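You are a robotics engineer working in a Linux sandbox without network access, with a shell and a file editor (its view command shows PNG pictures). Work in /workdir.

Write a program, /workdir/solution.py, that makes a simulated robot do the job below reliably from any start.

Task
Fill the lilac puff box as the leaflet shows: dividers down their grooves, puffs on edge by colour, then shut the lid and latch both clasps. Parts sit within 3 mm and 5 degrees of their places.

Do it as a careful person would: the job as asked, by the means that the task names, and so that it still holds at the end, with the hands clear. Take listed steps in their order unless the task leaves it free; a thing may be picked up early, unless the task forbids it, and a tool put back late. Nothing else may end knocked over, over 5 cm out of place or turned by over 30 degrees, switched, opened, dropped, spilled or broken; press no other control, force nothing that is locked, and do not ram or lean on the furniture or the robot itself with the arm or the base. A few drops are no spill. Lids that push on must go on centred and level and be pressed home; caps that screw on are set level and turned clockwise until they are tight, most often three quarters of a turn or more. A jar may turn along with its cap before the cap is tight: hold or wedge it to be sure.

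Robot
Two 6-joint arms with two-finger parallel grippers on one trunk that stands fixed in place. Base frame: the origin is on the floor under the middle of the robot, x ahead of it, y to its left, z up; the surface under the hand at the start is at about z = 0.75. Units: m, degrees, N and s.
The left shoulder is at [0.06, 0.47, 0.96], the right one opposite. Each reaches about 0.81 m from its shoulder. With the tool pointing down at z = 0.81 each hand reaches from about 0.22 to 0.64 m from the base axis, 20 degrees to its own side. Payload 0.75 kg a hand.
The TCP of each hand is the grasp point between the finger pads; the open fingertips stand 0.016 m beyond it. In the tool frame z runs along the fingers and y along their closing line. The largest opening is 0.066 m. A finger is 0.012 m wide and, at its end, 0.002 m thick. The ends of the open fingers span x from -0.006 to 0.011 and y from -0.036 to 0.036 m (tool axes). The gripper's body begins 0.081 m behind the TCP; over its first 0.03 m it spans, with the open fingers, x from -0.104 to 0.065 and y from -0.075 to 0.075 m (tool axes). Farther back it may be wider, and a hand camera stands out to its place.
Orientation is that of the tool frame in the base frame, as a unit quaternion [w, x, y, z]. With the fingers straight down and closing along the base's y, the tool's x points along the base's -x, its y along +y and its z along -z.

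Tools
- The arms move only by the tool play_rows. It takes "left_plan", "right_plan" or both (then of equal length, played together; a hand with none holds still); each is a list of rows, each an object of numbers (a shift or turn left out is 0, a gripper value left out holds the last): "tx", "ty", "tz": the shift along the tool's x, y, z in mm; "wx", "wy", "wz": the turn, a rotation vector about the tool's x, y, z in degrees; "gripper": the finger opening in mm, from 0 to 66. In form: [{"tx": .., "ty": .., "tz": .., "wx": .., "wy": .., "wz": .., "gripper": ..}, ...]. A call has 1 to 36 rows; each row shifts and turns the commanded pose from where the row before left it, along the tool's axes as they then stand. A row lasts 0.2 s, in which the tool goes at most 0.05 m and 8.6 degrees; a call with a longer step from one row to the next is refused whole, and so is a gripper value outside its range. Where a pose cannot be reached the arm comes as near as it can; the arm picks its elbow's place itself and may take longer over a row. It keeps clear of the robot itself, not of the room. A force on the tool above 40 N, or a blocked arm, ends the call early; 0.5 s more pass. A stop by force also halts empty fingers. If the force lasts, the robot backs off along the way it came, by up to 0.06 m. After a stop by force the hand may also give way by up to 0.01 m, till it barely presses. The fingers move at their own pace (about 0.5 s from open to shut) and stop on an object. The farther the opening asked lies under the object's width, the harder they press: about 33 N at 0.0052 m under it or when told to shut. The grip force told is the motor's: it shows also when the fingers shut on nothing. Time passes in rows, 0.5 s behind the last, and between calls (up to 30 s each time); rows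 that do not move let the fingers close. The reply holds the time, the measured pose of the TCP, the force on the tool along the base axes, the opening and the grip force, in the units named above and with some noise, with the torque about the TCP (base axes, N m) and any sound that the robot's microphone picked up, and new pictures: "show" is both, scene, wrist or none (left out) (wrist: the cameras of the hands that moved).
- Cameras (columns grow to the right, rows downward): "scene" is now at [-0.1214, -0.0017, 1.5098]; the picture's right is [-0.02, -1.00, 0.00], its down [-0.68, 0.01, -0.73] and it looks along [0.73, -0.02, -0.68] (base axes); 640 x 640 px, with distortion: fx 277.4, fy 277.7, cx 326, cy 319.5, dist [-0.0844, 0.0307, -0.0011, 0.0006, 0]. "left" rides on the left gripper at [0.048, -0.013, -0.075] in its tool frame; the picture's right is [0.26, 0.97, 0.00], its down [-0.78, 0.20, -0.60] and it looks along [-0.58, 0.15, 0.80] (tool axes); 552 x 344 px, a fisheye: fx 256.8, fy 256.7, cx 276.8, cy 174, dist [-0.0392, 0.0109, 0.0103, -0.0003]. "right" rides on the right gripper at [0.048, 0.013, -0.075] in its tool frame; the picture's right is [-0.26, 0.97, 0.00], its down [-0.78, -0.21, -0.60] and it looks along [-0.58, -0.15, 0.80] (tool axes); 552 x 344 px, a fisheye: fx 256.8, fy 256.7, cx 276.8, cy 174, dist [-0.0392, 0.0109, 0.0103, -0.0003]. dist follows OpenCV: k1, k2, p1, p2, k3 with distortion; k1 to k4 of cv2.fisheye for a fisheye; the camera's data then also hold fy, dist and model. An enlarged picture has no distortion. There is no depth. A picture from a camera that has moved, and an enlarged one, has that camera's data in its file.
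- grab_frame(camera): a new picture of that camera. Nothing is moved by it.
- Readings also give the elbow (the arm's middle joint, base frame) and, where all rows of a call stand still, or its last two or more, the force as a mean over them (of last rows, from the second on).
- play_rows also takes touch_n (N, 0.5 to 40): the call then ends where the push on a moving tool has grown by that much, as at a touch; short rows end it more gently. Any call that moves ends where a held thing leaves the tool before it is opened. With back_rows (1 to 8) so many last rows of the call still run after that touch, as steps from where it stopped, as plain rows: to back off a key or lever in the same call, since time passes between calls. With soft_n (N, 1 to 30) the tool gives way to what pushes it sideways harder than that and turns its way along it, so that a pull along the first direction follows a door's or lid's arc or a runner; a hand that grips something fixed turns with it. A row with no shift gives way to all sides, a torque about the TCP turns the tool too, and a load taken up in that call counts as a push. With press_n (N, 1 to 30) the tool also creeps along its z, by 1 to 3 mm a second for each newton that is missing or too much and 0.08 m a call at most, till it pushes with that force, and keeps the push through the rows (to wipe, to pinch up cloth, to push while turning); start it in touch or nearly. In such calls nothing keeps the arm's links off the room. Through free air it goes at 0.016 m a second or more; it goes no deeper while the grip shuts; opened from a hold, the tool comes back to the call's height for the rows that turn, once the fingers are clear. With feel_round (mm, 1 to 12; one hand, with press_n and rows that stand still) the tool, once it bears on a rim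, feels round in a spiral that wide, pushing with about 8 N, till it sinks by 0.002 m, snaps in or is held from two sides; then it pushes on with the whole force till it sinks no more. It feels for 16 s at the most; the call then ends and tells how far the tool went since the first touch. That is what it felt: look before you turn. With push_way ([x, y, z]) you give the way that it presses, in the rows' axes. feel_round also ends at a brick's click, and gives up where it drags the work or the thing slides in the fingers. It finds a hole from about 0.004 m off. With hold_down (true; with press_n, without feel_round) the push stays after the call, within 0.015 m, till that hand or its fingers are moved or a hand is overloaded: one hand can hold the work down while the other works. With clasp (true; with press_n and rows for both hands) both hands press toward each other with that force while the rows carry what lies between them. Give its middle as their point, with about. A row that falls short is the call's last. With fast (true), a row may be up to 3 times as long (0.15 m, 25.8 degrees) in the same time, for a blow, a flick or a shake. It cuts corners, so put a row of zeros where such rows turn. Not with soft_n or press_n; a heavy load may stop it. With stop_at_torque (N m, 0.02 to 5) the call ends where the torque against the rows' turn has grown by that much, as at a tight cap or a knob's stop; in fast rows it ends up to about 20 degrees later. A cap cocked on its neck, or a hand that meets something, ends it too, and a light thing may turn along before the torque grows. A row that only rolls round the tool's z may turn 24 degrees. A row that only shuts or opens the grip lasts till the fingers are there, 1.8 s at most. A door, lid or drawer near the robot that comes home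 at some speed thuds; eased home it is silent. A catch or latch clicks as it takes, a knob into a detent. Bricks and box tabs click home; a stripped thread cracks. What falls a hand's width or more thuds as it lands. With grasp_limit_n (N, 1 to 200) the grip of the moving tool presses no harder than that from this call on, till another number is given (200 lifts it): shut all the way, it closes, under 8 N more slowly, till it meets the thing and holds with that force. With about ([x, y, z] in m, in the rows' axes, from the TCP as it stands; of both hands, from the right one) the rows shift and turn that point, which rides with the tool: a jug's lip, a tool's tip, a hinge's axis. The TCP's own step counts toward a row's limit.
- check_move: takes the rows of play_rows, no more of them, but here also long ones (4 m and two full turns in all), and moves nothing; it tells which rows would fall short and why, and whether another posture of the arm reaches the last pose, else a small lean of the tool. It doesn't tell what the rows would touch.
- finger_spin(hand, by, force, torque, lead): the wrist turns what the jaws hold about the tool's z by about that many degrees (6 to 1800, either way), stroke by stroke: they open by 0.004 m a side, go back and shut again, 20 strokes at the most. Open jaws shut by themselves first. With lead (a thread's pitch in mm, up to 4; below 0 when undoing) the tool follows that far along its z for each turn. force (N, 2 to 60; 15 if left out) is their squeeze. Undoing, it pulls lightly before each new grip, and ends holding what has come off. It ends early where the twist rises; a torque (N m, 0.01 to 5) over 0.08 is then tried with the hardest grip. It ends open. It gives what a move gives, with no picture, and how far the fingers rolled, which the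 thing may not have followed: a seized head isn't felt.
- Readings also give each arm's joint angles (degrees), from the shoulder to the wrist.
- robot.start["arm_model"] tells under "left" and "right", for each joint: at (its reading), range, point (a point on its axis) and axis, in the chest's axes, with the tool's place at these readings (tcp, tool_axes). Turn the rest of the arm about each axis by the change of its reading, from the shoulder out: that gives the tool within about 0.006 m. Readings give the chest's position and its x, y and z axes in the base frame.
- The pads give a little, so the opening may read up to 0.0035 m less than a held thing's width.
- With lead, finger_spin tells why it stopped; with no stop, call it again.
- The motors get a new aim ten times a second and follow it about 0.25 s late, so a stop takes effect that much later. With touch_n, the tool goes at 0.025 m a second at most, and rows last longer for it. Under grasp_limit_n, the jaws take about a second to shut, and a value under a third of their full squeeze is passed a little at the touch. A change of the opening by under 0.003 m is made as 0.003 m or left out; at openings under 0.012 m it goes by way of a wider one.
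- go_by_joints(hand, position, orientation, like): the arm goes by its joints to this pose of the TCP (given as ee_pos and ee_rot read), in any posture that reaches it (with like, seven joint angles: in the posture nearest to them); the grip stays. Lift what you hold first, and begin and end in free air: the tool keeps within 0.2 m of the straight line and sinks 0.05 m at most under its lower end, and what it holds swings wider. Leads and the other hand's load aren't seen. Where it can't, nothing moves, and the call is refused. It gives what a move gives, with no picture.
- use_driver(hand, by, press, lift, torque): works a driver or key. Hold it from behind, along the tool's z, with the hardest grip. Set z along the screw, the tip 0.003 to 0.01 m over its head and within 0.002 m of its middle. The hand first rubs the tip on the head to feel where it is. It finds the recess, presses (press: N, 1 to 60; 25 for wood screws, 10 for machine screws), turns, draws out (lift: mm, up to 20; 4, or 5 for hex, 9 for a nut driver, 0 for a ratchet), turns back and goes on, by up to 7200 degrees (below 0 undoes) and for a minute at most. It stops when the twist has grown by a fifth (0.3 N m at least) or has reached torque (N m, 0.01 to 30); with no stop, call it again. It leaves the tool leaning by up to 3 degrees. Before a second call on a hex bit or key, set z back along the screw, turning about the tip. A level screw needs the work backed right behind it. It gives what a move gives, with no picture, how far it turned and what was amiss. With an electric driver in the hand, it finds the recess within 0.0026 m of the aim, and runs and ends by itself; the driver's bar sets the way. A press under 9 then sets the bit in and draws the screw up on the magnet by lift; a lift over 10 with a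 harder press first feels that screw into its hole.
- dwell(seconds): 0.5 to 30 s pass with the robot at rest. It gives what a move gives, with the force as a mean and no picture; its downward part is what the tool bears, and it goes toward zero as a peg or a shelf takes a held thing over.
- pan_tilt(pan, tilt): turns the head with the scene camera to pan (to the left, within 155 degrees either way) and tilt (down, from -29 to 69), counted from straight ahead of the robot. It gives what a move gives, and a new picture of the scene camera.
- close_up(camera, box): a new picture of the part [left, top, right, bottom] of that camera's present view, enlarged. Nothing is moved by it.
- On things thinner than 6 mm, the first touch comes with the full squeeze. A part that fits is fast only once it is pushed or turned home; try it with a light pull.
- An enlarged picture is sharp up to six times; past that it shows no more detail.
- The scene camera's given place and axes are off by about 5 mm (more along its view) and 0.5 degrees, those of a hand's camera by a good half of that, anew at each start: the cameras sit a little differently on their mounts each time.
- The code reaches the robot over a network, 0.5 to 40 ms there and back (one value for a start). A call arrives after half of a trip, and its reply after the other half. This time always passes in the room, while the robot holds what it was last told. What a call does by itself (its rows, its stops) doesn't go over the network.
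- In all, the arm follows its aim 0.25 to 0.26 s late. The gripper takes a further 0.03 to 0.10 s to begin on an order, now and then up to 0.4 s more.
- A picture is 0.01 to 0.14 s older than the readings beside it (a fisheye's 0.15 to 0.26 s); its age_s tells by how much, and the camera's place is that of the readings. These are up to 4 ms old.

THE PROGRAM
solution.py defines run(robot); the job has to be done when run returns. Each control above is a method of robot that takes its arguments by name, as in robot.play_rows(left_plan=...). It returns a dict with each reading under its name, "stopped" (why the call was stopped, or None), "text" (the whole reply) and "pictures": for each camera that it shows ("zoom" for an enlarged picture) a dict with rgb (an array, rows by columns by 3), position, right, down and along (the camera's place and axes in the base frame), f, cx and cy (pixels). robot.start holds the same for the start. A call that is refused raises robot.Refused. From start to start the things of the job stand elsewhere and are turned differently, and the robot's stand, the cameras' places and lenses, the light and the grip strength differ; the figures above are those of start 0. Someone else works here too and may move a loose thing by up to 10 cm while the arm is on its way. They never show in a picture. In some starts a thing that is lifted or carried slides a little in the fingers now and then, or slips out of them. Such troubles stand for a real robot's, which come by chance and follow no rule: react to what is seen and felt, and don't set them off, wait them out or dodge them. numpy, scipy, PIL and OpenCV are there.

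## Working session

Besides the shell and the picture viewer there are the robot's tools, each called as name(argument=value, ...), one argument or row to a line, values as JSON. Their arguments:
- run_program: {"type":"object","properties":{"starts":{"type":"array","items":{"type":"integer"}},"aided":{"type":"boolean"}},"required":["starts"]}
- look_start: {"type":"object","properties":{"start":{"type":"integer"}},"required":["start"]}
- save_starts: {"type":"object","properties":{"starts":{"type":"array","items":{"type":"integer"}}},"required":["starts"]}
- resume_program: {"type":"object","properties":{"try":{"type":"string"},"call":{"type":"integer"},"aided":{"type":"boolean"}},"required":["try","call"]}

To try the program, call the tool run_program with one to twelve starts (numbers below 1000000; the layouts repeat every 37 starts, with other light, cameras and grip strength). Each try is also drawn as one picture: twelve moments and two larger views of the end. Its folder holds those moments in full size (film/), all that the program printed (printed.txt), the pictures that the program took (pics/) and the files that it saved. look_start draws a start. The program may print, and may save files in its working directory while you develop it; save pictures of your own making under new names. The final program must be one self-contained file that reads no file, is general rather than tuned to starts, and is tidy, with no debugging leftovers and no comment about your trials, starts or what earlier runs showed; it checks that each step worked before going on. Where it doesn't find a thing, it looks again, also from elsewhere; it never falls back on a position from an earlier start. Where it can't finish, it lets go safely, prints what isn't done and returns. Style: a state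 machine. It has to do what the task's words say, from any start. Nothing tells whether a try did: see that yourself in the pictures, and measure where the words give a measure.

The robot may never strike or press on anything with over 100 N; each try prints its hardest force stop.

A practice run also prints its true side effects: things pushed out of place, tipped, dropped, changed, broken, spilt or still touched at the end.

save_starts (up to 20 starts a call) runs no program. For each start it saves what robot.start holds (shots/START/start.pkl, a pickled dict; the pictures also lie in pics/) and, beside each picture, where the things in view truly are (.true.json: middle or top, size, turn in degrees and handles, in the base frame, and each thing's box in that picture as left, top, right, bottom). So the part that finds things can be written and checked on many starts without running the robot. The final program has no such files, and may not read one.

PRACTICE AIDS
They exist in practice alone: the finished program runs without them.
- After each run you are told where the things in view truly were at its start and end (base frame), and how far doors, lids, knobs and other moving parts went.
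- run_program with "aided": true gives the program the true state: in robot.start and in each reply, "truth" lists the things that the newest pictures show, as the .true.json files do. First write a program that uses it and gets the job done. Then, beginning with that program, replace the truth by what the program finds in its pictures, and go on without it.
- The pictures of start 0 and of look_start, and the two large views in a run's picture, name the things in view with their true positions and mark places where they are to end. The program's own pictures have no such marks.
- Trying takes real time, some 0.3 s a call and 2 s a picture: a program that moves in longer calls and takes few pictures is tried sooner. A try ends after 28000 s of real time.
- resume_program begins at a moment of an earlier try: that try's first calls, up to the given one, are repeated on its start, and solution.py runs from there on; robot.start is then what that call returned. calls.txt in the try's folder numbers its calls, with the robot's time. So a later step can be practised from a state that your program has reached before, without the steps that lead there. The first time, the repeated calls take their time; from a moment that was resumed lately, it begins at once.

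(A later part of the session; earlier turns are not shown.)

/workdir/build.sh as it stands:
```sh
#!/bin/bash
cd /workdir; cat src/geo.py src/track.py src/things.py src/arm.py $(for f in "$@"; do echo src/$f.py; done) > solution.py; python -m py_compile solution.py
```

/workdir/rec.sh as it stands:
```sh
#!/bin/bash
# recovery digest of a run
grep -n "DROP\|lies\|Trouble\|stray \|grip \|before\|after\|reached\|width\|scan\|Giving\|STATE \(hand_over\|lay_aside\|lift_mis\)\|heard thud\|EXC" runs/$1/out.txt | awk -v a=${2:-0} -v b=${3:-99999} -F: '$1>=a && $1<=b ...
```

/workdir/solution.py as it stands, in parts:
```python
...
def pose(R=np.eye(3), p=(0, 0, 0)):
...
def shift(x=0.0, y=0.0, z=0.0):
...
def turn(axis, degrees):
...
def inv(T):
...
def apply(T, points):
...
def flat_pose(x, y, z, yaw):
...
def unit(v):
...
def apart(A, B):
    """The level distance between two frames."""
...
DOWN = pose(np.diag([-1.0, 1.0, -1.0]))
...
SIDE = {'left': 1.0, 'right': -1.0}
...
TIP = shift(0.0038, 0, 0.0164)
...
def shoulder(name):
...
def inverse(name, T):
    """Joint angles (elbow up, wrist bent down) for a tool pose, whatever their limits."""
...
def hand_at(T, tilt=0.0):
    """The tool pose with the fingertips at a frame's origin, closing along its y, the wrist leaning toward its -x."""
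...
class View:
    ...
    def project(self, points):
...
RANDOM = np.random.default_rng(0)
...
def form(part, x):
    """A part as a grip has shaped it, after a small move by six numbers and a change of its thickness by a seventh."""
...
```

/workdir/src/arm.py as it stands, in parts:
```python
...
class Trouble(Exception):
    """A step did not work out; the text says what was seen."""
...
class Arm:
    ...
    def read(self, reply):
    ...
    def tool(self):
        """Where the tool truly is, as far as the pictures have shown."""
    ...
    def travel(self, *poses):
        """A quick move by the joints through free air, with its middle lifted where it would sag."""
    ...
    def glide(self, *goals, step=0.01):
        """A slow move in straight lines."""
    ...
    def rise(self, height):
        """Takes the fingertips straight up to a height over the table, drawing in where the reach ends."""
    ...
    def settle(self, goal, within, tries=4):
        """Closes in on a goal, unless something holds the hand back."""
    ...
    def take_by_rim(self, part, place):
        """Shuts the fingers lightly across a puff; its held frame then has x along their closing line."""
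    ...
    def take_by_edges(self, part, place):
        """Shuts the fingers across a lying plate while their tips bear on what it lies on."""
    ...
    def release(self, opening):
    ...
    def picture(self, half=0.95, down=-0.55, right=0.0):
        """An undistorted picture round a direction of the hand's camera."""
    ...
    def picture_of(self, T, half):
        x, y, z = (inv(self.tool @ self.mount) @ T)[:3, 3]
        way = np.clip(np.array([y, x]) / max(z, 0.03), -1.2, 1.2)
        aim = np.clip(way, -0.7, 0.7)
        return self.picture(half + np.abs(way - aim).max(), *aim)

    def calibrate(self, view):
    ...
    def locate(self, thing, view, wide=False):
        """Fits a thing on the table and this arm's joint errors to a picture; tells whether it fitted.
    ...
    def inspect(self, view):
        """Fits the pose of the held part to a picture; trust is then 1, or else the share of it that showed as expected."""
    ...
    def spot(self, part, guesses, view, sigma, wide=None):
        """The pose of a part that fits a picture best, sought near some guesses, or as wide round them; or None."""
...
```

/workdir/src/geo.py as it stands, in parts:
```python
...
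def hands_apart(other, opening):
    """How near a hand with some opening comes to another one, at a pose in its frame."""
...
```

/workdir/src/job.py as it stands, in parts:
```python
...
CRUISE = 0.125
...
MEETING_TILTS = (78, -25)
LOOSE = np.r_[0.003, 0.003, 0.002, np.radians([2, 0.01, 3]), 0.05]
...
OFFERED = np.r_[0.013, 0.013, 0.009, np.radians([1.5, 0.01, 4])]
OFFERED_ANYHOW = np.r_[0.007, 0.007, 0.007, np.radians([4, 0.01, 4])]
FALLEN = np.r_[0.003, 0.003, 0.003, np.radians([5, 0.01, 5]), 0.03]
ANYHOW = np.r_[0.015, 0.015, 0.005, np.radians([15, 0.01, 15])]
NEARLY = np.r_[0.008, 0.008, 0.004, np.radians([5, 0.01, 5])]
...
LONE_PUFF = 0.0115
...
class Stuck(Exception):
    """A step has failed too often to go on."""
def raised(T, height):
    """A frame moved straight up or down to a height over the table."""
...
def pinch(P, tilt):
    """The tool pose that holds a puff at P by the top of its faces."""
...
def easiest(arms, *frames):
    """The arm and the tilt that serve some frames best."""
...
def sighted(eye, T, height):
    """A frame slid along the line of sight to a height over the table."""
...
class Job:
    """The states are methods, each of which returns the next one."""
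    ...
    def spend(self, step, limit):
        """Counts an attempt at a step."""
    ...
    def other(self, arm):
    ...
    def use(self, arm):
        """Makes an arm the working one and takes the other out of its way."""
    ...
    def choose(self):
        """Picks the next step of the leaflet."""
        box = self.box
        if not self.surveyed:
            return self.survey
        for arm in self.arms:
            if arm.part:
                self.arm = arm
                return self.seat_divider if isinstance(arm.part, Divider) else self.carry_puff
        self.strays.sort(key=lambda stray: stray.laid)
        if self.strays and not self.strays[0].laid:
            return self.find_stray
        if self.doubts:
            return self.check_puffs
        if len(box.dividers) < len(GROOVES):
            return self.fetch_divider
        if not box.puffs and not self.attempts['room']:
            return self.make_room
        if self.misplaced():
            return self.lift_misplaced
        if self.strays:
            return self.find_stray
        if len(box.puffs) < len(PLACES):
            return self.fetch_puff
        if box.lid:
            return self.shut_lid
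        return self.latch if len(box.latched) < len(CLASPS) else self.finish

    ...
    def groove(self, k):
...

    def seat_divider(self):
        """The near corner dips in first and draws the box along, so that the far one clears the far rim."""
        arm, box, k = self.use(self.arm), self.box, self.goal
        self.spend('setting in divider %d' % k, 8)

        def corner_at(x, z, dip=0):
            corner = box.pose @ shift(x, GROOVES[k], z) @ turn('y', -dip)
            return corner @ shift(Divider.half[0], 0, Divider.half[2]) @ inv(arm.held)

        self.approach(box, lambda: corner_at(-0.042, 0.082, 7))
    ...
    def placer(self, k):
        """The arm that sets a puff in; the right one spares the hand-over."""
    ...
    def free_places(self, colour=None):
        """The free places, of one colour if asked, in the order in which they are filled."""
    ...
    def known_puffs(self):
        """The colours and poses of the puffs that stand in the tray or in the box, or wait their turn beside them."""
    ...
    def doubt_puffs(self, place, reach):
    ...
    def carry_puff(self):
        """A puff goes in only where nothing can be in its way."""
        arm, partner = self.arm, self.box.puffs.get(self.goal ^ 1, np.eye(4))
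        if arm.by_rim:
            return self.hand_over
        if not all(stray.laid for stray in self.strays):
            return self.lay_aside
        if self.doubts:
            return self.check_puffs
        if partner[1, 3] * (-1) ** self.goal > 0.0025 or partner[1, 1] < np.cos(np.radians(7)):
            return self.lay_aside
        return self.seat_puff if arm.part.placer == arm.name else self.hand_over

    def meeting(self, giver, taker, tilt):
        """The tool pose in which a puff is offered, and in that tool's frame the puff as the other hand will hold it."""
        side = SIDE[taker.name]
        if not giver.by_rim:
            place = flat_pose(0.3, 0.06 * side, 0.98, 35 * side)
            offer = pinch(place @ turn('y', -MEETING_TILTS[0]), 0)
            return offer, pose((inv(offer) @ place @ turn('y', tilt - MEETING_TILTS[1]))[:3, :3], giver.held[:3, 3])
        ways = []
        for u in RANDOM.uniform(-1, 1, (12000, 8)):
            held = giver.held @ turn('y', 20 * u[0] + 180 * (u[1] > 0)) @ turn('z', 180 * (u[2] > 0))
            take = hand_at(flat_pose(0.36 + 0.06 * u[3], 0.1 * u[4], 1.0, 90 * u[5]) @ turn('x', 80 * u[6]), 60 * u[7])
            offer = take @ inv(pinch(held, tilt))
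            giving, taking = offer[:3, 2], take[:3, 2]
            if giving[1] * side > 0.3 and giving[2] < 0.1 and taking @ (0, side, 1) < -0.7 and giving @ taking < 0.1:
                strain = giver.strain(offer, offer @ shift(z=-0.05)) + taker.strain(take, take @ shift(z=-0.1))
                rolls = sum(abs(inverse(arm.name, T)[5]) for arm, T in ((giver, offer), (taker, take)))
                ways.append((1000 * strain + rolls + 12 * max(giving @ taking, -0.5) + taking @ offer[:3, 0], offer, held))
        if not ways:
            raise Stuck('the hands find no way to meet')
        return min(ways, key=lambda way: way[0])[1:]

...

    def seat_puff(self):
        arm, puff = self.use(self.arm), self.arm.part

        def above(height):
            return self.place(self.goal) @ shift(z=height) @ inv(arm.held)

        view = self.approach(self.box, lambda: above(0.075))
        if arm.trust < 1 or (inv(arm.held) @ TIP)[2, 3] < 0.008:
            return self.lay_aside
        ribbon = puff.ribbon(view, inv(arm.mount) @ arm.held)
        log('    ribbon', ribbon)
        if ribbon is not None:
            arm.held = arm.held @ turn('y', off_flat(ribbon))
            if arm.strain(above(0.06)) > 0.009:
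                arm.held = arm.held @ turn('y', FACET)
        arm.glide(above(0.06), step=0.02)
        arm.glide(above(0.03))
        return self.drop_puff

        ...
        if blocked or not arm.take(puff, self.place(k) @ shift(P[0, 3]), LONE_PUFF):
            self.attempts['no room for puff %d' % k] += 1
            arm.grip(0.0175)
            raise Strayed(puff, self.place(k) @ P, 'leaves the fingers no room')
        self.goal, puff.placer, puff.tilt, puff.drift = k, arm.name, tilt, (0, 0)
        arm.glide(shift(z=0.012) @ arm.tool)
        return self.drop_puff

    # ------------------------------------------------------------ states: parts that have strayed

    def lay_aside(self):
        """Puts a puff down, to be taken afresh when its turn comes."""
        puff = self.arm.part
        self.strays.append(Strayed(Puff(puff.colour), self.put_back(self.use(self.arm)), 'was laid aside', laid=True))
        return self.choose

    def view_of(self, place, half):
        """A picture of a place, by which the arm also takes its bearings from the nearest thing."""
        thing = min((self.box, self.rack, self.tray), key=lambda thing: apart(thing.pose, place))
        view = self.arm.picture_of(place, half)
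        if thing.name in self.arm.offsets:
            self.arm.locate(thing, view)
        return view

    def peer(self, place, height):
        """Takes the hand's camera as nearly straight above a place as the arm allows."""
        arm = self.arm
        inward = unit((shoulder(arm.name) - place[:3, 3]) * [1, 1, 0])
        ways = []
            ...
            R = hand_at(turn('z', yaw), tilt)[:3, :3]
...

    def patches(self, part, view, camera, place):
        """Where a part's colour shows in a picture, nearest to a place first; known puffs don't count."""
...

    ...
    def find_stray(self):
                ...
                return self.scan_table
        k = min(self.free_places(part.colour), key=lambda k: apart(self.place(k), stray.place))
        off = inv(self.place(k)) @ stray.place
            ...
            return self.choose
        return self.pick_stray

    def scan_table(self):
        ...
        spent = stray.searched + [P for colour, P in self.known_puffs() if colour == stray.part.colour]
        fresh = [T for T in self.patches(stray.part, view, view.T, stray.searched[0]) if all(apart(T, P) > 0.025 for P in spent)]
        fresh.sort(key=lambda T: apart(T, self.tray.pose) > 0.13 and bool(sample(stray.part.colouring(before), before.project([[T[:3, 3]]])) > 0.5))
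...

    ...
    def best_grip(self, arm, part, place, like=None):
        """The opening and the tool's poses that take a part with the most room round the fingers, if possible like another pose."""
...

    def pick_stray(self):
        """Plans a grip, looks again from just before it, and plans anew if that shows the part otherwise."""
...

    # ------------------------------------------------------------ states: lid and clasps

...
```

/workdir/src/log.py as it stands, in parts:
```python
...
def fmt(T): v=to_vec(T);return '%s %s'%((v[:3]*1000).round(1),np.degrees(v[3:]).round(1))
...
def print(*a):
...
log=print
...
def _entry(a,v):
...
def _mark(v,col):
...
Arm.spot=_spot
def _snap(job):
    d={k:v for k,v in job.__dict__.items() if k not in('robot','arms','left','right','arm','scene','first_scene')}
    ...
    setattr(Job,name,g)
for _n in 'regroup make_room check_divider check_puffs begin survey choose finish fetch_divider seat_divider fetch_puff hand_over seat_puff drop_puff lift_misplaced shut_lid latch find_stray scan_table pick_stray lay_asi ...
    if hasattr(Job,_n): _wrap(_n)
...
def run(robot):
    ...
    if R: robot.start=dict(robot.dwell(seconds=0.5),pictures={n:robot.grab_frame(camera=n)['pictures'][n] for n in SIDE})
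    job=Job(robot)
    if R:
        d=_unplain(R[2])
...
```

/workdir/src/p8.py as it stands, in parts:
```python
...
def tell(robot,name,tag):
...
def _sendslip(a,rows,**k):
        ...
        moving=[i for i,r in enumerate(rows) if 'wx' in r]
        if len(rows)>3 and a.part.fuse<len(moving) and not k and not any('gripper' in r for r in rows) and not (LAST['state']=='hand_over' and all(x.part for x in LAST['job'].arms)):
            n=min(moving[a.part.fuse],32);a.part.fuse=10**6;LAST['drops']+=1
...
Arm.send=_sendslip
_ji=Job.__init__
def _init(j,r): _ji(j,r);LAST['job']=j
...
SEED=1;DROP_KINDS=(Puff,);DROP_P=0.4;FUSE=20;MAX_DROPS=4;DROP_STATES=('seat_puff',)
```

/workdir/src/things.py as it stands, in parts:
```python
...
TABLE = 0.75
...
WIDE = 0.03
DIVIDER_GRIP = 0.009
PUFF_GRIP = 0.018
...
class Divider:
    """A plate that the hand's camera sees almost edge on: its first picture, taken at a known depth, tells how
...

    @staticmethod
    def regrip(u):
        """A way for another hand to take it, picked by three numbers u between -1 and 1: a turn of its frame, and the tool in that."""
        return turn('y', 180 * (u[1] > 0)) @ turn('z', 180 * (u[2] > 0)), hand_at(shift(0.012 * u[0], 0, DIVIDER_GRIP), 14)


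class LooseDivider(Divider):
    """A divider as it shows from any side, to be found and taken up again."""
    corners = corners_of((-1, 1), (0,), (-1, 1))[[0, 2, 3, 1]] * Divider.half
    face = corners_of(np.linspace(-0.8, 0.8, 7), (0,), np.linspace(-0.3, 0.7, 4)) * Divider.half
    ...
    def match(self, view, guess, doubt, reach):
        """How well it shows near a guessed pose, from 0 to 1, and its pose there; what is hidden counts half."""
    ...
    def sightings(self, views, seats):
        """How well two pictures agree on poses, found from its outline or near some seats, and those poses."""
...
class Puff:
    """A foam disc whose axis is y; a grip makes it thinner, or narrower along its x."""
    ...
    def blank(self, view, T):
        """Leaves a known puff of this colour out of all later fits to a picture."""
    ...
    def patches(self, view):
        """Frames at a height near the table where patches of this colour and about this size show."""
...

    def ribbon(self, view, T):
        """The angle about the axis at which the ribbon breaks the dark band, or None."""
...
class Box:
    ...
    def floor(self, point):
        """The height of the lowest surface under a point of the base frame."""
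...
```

```bash
cd /workdir && python - <<'EOF'
import re
p='src/job.py';s=open(p).read()
def rep(a,b,n=1):
    global s
    assert s.count(a)==n,(s.count(a),a)
    s=s.replace(a,b)
def between(a,b,new):
    global s
    i=s.index(a);j=s.index(b,i);s=s[:i]+new+s[j:]

rep("""                return self.seat_divider if isinstance(arm.part, Divider) else self.carry_puff
        self.strays.sort(key=lambda stray: stray.laid)
        if self.strays and not self.strays[0].laid:
            return self.find_stray
""","""                return self.carry_divider if isinstance(arm.part, Divider) else self.carry_puff
        self.strays.sort(key=lambda stray: stray.laid)
        if self.strays and not self.strays[0].laid:
            return self.find_divider if isinstance(self.strays[0].part, Divider) else self.find_puff
""")
rep("""        if self.strays:
            return self.find_stray
""","""        if self.strays:
            return self.find_puff
""")
rep('''    def seat_divider(self):
''','''    def carry_divider(self):
        """One that is held askew, or by an arm that reaches no free groove well, goes to the other hand."""
        arm, tips = self.arm, inv(self.arm.held) @ TIP @ DOWN
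        strains = {k: arm.strain(*(self.groove(k) @ shift(z=z) @ inv(arm.held) for z in (0, 0.08)))
                   for k in range(len(GROOVES)) if k not in self.box.dividers}
        self.goal = min(strains, key=lambda k: (strains[k], -k))
        tilt = -np.degrees(np.arctan2(tips[0, 2], tips[2, 2]))
        upright = not arm.by_rim and -12 < tilt < 50 and abs(tips[0, 3]) < 0.026 and 0 < tips[2, 3] < 0.02
        log('    carry', arm.name, fmt(tips), strains)
        return self.seat_divider if upright and strains[self.goal] < 0.012 else self.pass_divider

    def seat_divider(self):
''')
rep("return self.seat_puff if arm.part.placer == arm.name else self.hand_over","return self.seat_puff if arm.part.placer == arm.name else self.pass_puff")
rep("""        if arm.by_rim:
            return self.hand_over
""","""        if arm.by_rim:
            return self.pass_puff
""")
between("    def meeting(self, giver, taker, tilt):","    def seat_puff(self):","")
rep('''    # ------------------------------------------------------------ states: parts that have strayed
''','''    # ------------------------------------------------------------ states: from hand to hand

    def meeting(self, giver, taker, tilt):
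        """The tool pose in which a part is offered, and in the part's frame: its frame in the other hand, and that hand."""
        side, ways = SIDE[taker.name], []
        if isinstance(giver.part, Puff) and not giver.by_rim:
            place = flat_pose(0.3, 0.06 * side, 0.98, 35 * side)
            offer = pinch(place @ turn('y', -MEETING_TILTS[0]), 0)
            spin = pose((inv(offer @ giver.held) @ place @ turn('y', tilt - MEETING_TILTS[1]))[:3, :3])
            return offer, spin, pinch(spin, tilt)
        for u in RANDOM.uniform(-1, 1, (12000, 8)):
            spin, grip = giver.part.regrip(u, tilt)
            take = hand_at(flat_pose(0.36 + 0.06 * u[3], 0.1 * u[4], 1.0, 90 * u[5]) @ turn('x', 80 * u[6]), 60 * u[7])
            offer = take @ inv(giver.held @ grip)
            giving, taking = offer[:3, 2], take[:3, 2]
            if giving[1] * side > 0.3 and giving[2] < 0.1 and taking @ (0, side, 1) < -0.7 and giving @ taking < 0.1:
                strain = giver.strain(offer, offer @ shift(z=-0.05)) + taker.strain(take, take @ shift(z=-0.1))
                strain += max(0.014 - hands_apart(giver.held @ grip, giver.width), 0)
                rolls = sum(abs(inverse(arm.name, T)[5]) for arm, T in ((giver, offer), (taker, take)))
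                ways.append((1000 * strain + rolls + 12 * max(giving @ taking, -0.5) + taking @ offer[:3, 0], offer, spin, grip))
        if not ways:
            raise Stuck('the hands find no way to meet')
        return min(ways, key=lambda way: way[0])[1:]

    def present(self, giver, taker, offer):
        """Holds a part out to the other hand; returns where it is."""
        taker.rise(CRUISE)
        taker.grip(0.03)
        taker.travel(shift(0.3, 0.25 * SIDE[taker.name], 1.04) @ DOWN)
        giver.travel(offer)
        return giver.tool @ giver.held

    def swap(self, giver, taker, part, place):
        """One hand shuts on a part, and then the other lets go and draws back."""
        opening = 0.066 if giver.by_rim else 0.03
        if not taker.take(part, place):
            raise Trouble('the fingers shut on no %s in the hand-over' % part.name)
        giver.grip(opening)
        if giver.width < opening - 0.008:
            giver.grip(0.0)
            taker.release(0.03)
            raise Trouble('the fingers of one hand lie over those of the other')
        self.arm, giver.part = taker, None
        giver.travel(giver.tool @ shift(z=-0.05), shift(0.3, 0.4 * SIDE[giver.name], 1.0) @ DOWN)
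        taker.inspect(taker.picture())

    def pass_puff(self):
        """A puff that has slid so far that the hands would get in each other's way is laid aside instead."""
        giver, taker, puff = self.arm, self.other(self.arm), self.arm.part
        self.spend('handing over a puff', 40)
        giver.rise(CRUISE)
        giver.inspect(giver.picture())
        offer, spin, grip = self.meeting(giver, taker, puff.tilt * (puff.placer == taker.name))
        if not giver.by_rim and (giver.trust < 0.5 or hands_apart(giver.held @ grip, giver.width) < 0.013):
            return self.lay_aside
        P = self.present(giver, taker, offer)
        puff.covering = (giver.held @ form(puff, np.zeros(7)), giver.width) if giver.by_rim else None
        taker.travel(P @ grip @ shift(z=-0.1), P @ grip @ shift(z=-0.05))
        for short, wide in ((0.015, OFFERED_ANYHOW if giver.by_rim else OFFERED), (0.0, None)):
            P = taker.spot(puff, [P], taker.picture(), LOOSE, wide)
            if P is None:
                raise Trouble('the offered puff does not show')
            taker.glide(P @ grip @ shift(z=-short))
        taker.settle(P @ grip, 0.0015)
        self.swap(giver, taker, puff, P @ spin)
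        return self.carry_puff

    def pass_divider(self):
        """The taking hand looks at it from aside first, where a face of it shows."""
        giver, taker, loose = self.arm, self.other(self.arm), LooseDivider()
        self.spend('handing over a divider', 10)
        giver.rise(CRUISE)
        offer, spin, grip = self.meeting(giver, taker, 14)
        side = max((-SIDE[taker.name], SIDE[taker.name]), key=lambda s: hands_apart(giver.held @ grip @ shift(0, 0.05 * s, -0.05), giver.width))
        P = self.present(giver, taker, offer)
        taker.travel(P @ grip @ shift(z=-0.1))
        for aside, short, doubt, reach in ((0.05, 0.05, 1.6, 45), (0.025, 0.035, 0.4, 12)):
            taker.glide(P @ grip @ shift(0, side * aside, -short), step=0.02)
            quality, P = loose.match(taker.picture_of(P, 0.7), P, doubt * loose.doubt, reach)
            log('    offered %.2f' % quality, fmt(inv(giver.tool @ giver.held) @ P))
            if quality < 0.55:
                raise Trouble('the offered divider does not show')
        taker.glide(P @ grip @ shift(z=-0.035), P @ grip)
        taker.settle(P @ grip, 0.001)
        self.swap(giver, taker, Divider(), P @ spin)
        return self.carry_divider

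    # ------------------------------------------------------------ states: parts that have strayed
''')
between("    def view_of(self, place, half):","    def peer(self",'''    def view_of(self, place, half):
        """A picture of a place, by which the arm also takes its bearings from the nearest thing."""
        arm, thing = self.arm, min((self.box, self.rack, self.tray), key=lambda thing: apart(thing.pose, place))
        view = arm.picture_of(place, half)
        if thing.name in arm.offsets:
            arm.locate(thing, view)
            view.T = arm.tool @ arm.mount
        return view

''')
between("    def peer(self, place, height):","        inward = unit((shoulder(arm.name) - place",'''    def seek_with(self, place):
        """Gets the arm that is nearest to a place ready to look there."""
        arm = self.use(min(self.arms, key=lambda arm: apart(pose(p=shoulder(arm.name)), place)))
        arm.rise(CRUISE)
        arm.grip(0.066)

    def peer(self, place, height):
        """Takes the hand's camera as nearly straight above a place as the arm allows."""
        arm = self.arm
''')
between("    def patches(self, part, view, camera, place):","        k = min(self.free_places(part.colour), key",'''    def patches(self, part, view, place):
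        """Where a puff's colour shows in a picture, nearest to a place first; known puffs don't count."""
        for colour, P in self.known_puffs():
            if colour == part.colour:
                part.blank(view, inv(view.T) @ P)
        return sorted(part.patches(view), key=lambda T: apart(T, place))

    def sight(self, stray, half, wide):
        """Updates the place of a stray puff from a picture, sought anywhere in it or only nearby; tells whether it showed."""
        view, part = self.view_of(stray.place, half), stray.part
        guesses = [sighted(view.T[:3, 3], patch @ stance, floor + part.height(stance))
                   for patch in self.patches(part, view, stray.place)[:3]
                   for stance in part.stances for floor in (0.003, 0.02, 0.05)]
        seen = self.arm.spot(part, guesses if wide is ANYHOW else [stray.place], view, FALLEN, wide)
        if seen is not None:
            resting = self.box.floor(seen[:3, 3]) + part.height(seen)
            stray.place = seen if seen[2, 3] - TABLE > resting + 0.006 else sighted(view.T[:3, 3], seen, resting)
        log('    stray', seen is not None and fmt(inv(self.box.pose) @ stray.place), seen is not None and self.box.pose[:3, :3].T @ seen[:3, 1])
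        return seen is not None

    def find_puff(self):
        """Looks down on where a puff was last known, from high up and then from nearer."""
        stray = self.strays[0]
        part = stray.part = Puff(stray.part.colour)
        self.spend('fetching back a ' + part.name, 14)
        for height, half in ((0.29, 0.9), (0.23, 0.6)):
            self.seek_with(stray.place)
            self.peer(stray.place, height)
            if not self.sight(stray, half, ANYHOW):
                return self.scan_table
''')
rep("        return self.pick_stray\n",'''        return self.pick_puff

    def find_divider(self):
        """Looks down from two sides on where a divider was last known, and after a miss round about there."""
        stray, box, rack = self.strays[0], self.box, self.rack
        self.spend('fetching back a divider', 16)
        centre, views = raised(shift(*RANDOM.normal(size=2) * 0.05 * bool(stray.searched)) @ stray.place, 0.02), []
        self.seek_with(centre)
        for y in (-0.055, 0.055):
            self.peer(shift(y=y) @ centre, 0.26)
            views.append(self.view_of(centre, 0.9))
        seats = [(self.groove(k), box.dividers, k) for k in range(len(GROOVES))]
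        seats += [(rack.pose @ shift(*slot), rack.full, k) for k, slot in enumerate(rack.slots)]
        free = [seat for seat, filled, k in seats if k not in filled and apart(seat, centre) < 0.15]
        found = [(quality - 0.4 * apart(P, stray.place), P) for quality, P in LooseDivider().sightings(views, free)
                 if all(k not in filled or np.linalg.norm((P - seat)[:3, 3]) > 0.014 for seat, filled, k in seats)]
        quality, P = max(found, key=lambda sighting: sighting[0], default=(0, None))
        log('    stray %.2f' % quality, P is not None and fmt(inv(box.pose) @ P), P is not None and box.pose[:3, :3].T @ P[:3, 1])
        if quality < 0.78 - 0.02 * len(stray.searched):
            stray.searched.append(centre)
            return self.choose
        stray.part, stray.place, stray.searched = LooseDivider(), P, []
        for seat, filled, k in seats:
            off = np.abs(inv(seat) @ P)
            if np.all(off[:3, 3] < (0.012, 0.004, 0.004)) and np.diag(off).min() > np.cos(np.radians(4)):
                filled.add(k)
                self.strays.pop(0)
                return self.choose
        return self.pick_divider
''')
rep("self.patches(stray.part, view, view.T, stray.searched[0])","self.patches(stray.part, view, stray.searched[0])")
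between("    def pick_stray(self):","    # ------------------------------------------------------------ states: lid",'''    def reach_for(self, stray, look):
        """Plans a grip, looks from just before it, plans anew if the part shows otherwise, and goes in; returns the opening."""
        arm, goal = self.arm, None
        for _ in range(3):
            planned = stray.place
            opening, entry, goal = self.best_grip(arm, stray.part, planned, goal)
            high = entry @ shift(z=-0.08)
            arm.rise(CRUISE)
            arm.grip(opening)
            arm.travel(raised(high, max(CRUISE + 0.016, high[2, 3] - TABLE)))
            arm.glide(high, entry @ shift(z=-0.03), step=0.02)
            look()
            if np.linalg.norm((stray.place - planned)[:3, 3]) < 0.003 and abs(stray.place[:3, 1] @ planned[:3, 1]) > 0.99:
                break
        entry, goal = (pose(p=(stray.place - planned)[:3, 3]) @ T for T in (entry, goal))
        arm.settle(entry @ shift(z=-0.03), 0.0015, 2)
        self.doubt_puffs(stray.place, 0.05)
        arm.glide(entry, goal, step=0.006)
        arm.settle(goal, 0.001, 2)
        log('    reached', fmt(inv(goal) @ arm.tool))
        return opening

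    def draw_back(self, opening):
        """Leaves the place of a stray, with it if the fingers hold it."""
        arm = self.arm
        log('    width', arm.width)
        self.strays[0].laid = False
        if arm.part:
            self.strays.pop(0)
        else:
            arm.grip(opening)
        arm.glide(arm.tool @ shift(z=-0.06))
        arm.rise(CRUISE)

    def pick_puff(self):
        stray, arm = self.strays[0], self.arm
        puff, k = stray.part, self.free_places(stray.part.colour)[0]
        opening = self.reach_for(stray, lambda: self.sight(stray, 0.8, NEARLY))
        self.goal, puff.placer, puff.drift = k, self.placer(k).name, (0.0003, 0)
        puff.tilt = easiest([self.placer(k)], self.place(k))[1]
        if opening > WIDE:
            arm.take_by_rim(puff, stray.place)
        else:
            arm.take(puff, pose((arm.tool @ DOWN @ turn('y', puff.tilt))[:3, :3], stray.place[:3, 3]), LONE_PUFF)
        self.draw_back(opening)
        if arm.part and arm.by_rim:
            seen = arm.spot(puff, [arm.tool @ arm.held @ turn('x', a) for a in (0, -20, 20, -40, 40)], arm.picture(), FALLEN)
            arm.held = arm.held if seen is None else inv(arm.tool) @ seen
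        return self.choose

    def pick_divider(self):
        stray, arm = self.strays[0], self.arm
        loose = stray.part

        def look():
            quality, P = loose.match(self.view_of(stray.place, 0.8), stray.place, 0.4 * loose.doubt, 14)
            log('    stray %.2f' % quality, fmt(inv(stray.place) @ P))
            if quality > 0.65:
                stray.place = P

        opening = self.reach_for(stray, look)
        if opening > WIDE:
            arm.take_by_edges(loose, stray.place)
        else:
            arm.take(Divider(), stray.place @ turn('x', 180 * (stray.place[:3, 2] @ arm.tool[:3, 2] > 0)))
        self.draw_back(opening)
        if arm.part and arm.by_rim:
            quality, P = loose.match(arm.picture_of(arm.tool @ arm.held, 0.8), arm.tool @ arm.held, loose.doubt, 30)
            log('    held %.2f' % quality, fmt(inv(arm.tool @ arm.held) @ P))
            arm.held = inv(arm.tool) @ P if quality > 0.65 else arm.held
        elif arm.part:
            arm.inspect(arm.picture())
        return self.choose

''')
open(p,'w').write(s)

p='src/things.py';s=open(p).read()
between("    @staticmethod\n    def regrip(u):","\n\nclass LooseDivider",'''    @staticmethod
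    def regrip(u, tilt):
        """A way for another hand to take it, picked by three numbers u between -1 and 1: a turn of its frame, and the tool's pose."""
        spin = turn('y', 180 * (u[1] > 0)) @ turn('z', 180 * (u[2] > 0))
        return spin, hand_at(spin @ shift(0.012 * u[0], 0, DIVIDER_GRIP), tilt)
''')
rep('''    def ribbon(self, view, T):''','''    @staticmethod
    def regrip(u, tilt):
        """As for a divider; the other hand comes square to the fingers that hold its rim."""
        spin = turn('y', 20 * u[0] + 180 * (u[1] > 0)) @ turn('z', 180 * (u[2] > 0))
        return spin, hand_at(spin @ shift(z=PUFF_GRIP), tilt)

    def ribbon(self, view, T):''')
open(p,'w').write(s)

p='src/arm.py';s=open(p).read()
rep('''        return self.picture(half + np.abs(way - aim).max(), *aim)
''','''        view = self.picture(half + np.abs(way - aim).max(), *aim)
        view.T = self.tool @ self.mount
        return view
''')
open(p,'w').write(s)

p='src/log.py';s=open(p).read()
rep("fetch_puff hand_over seat_puff drop_puff lift_misplaced shut_lid latch find_stray scan_table pick_stray lay_aside","fetch_puff pass_puff pass_divider seat_puff drop_puff lift_misplaced shut_lid latch find_puff find_divider scan_table pick_puff pick_divider lay_aside")
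rep("def _snap(job):","""_ma=LooseDivider.match
def _match(part,v,*r):
    q,P=_ma(part,v,*r)
    if 'job' in LAST and LAST['state']!='find_divider':
        a=LAST['job'].arm if LAST['state']!='pass_divider' else LAST['job'].other(LAST['job'].arm)
        e=_entry(a,v);e.setdefault('matches',[]).append((v.T,r,q,P));_mark(v,(255,0,255));print('  %d    match'%v.no)
    return q,P
LooseDivider.match=_match
_si=LooseDivider.sightings
def _sightings(part,views,seats):
    R=list(_si(part,views,seats))
    for v in views:
        _entry(LAST['job'].arm,v).update(camera=v.T,seats=seats)
        for q,P in sorted(R,key=lambda r:-r[0])[:3][::-1]:
            uv=v.project(apply(P,part.corners));cv2.polylines(v.im,[np.rint(uv.clip(-3000,3000)).astype(np.int32)],True,(255,0,255) if q==max(r[0] for r in R) else (0,200,255),1,cv2.LINE_AA)
        cv2.imwrite('d%03d.jpg'%v.no,v.im)
    print('  %d %d    sightings'%(views[0].no,views[1].no),sorted([round(float(r[0]),2) for r in R])[::-1][:6]);return R
LooseDivider.sightings=_sightings
def _snap(job):""")
rep("    job=Job(robot)\n","    job=LAST['job']=Job(robot)\n")
open(p,'w').write(s)

p='src/p8.py';s=open(p).read()
rep("LAST['state']=='hand_over'","LAST['state'].startswith('pass_')")
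between("_ji=Job.__init__","SEED=1",'''def _told(name):
    f=getattr(Job,name)
    def g(j):
        name=j.strays[0].part.name;tell(j.robot,name,'before');r=f(j);tell(j.robot,name,'after');return r
    setattr(Job,name,g)
_told('pick_puff');_told('pick_divider')
''')
open(p,'w').write(s)
EOF
sed -i 's/hand_over\\|lay_aside/pass_\\|lay_aside/; s/\\|scan\\|/\\|scan\\|offered\\|carry\\|    held 0\\|sightings\\|/' rec.sh
cat > src/p12.py <<'EOF'
DROP_KINDS=(Divider,);DROP_P=0.5;FUSE=19;MAX_DROPS=2;DROP_STATES=('seat_divider',);SEED=3
def _stop(j): print('Done dividers',j.box.dividers)
Job.fetch_puff=_stop
EOF
./build.sh job log p8 p12 && python -m pyflakes solution.py | head; grep -n "best_grip" -A32 src/job.py | sed -n 1,5p
```

```text
803:    def best_grip(self, arm, part, place, like=None):
804-        """The opening and the tool's poses that take a part with the most room round the fingers, if possible like another pose."""
805-        def lack(gaps):
806-            return np.maximum(2.5 - 1000 * gaps.min(1), 0) ** 2
807-
python3.13: No module named pyflakes
```

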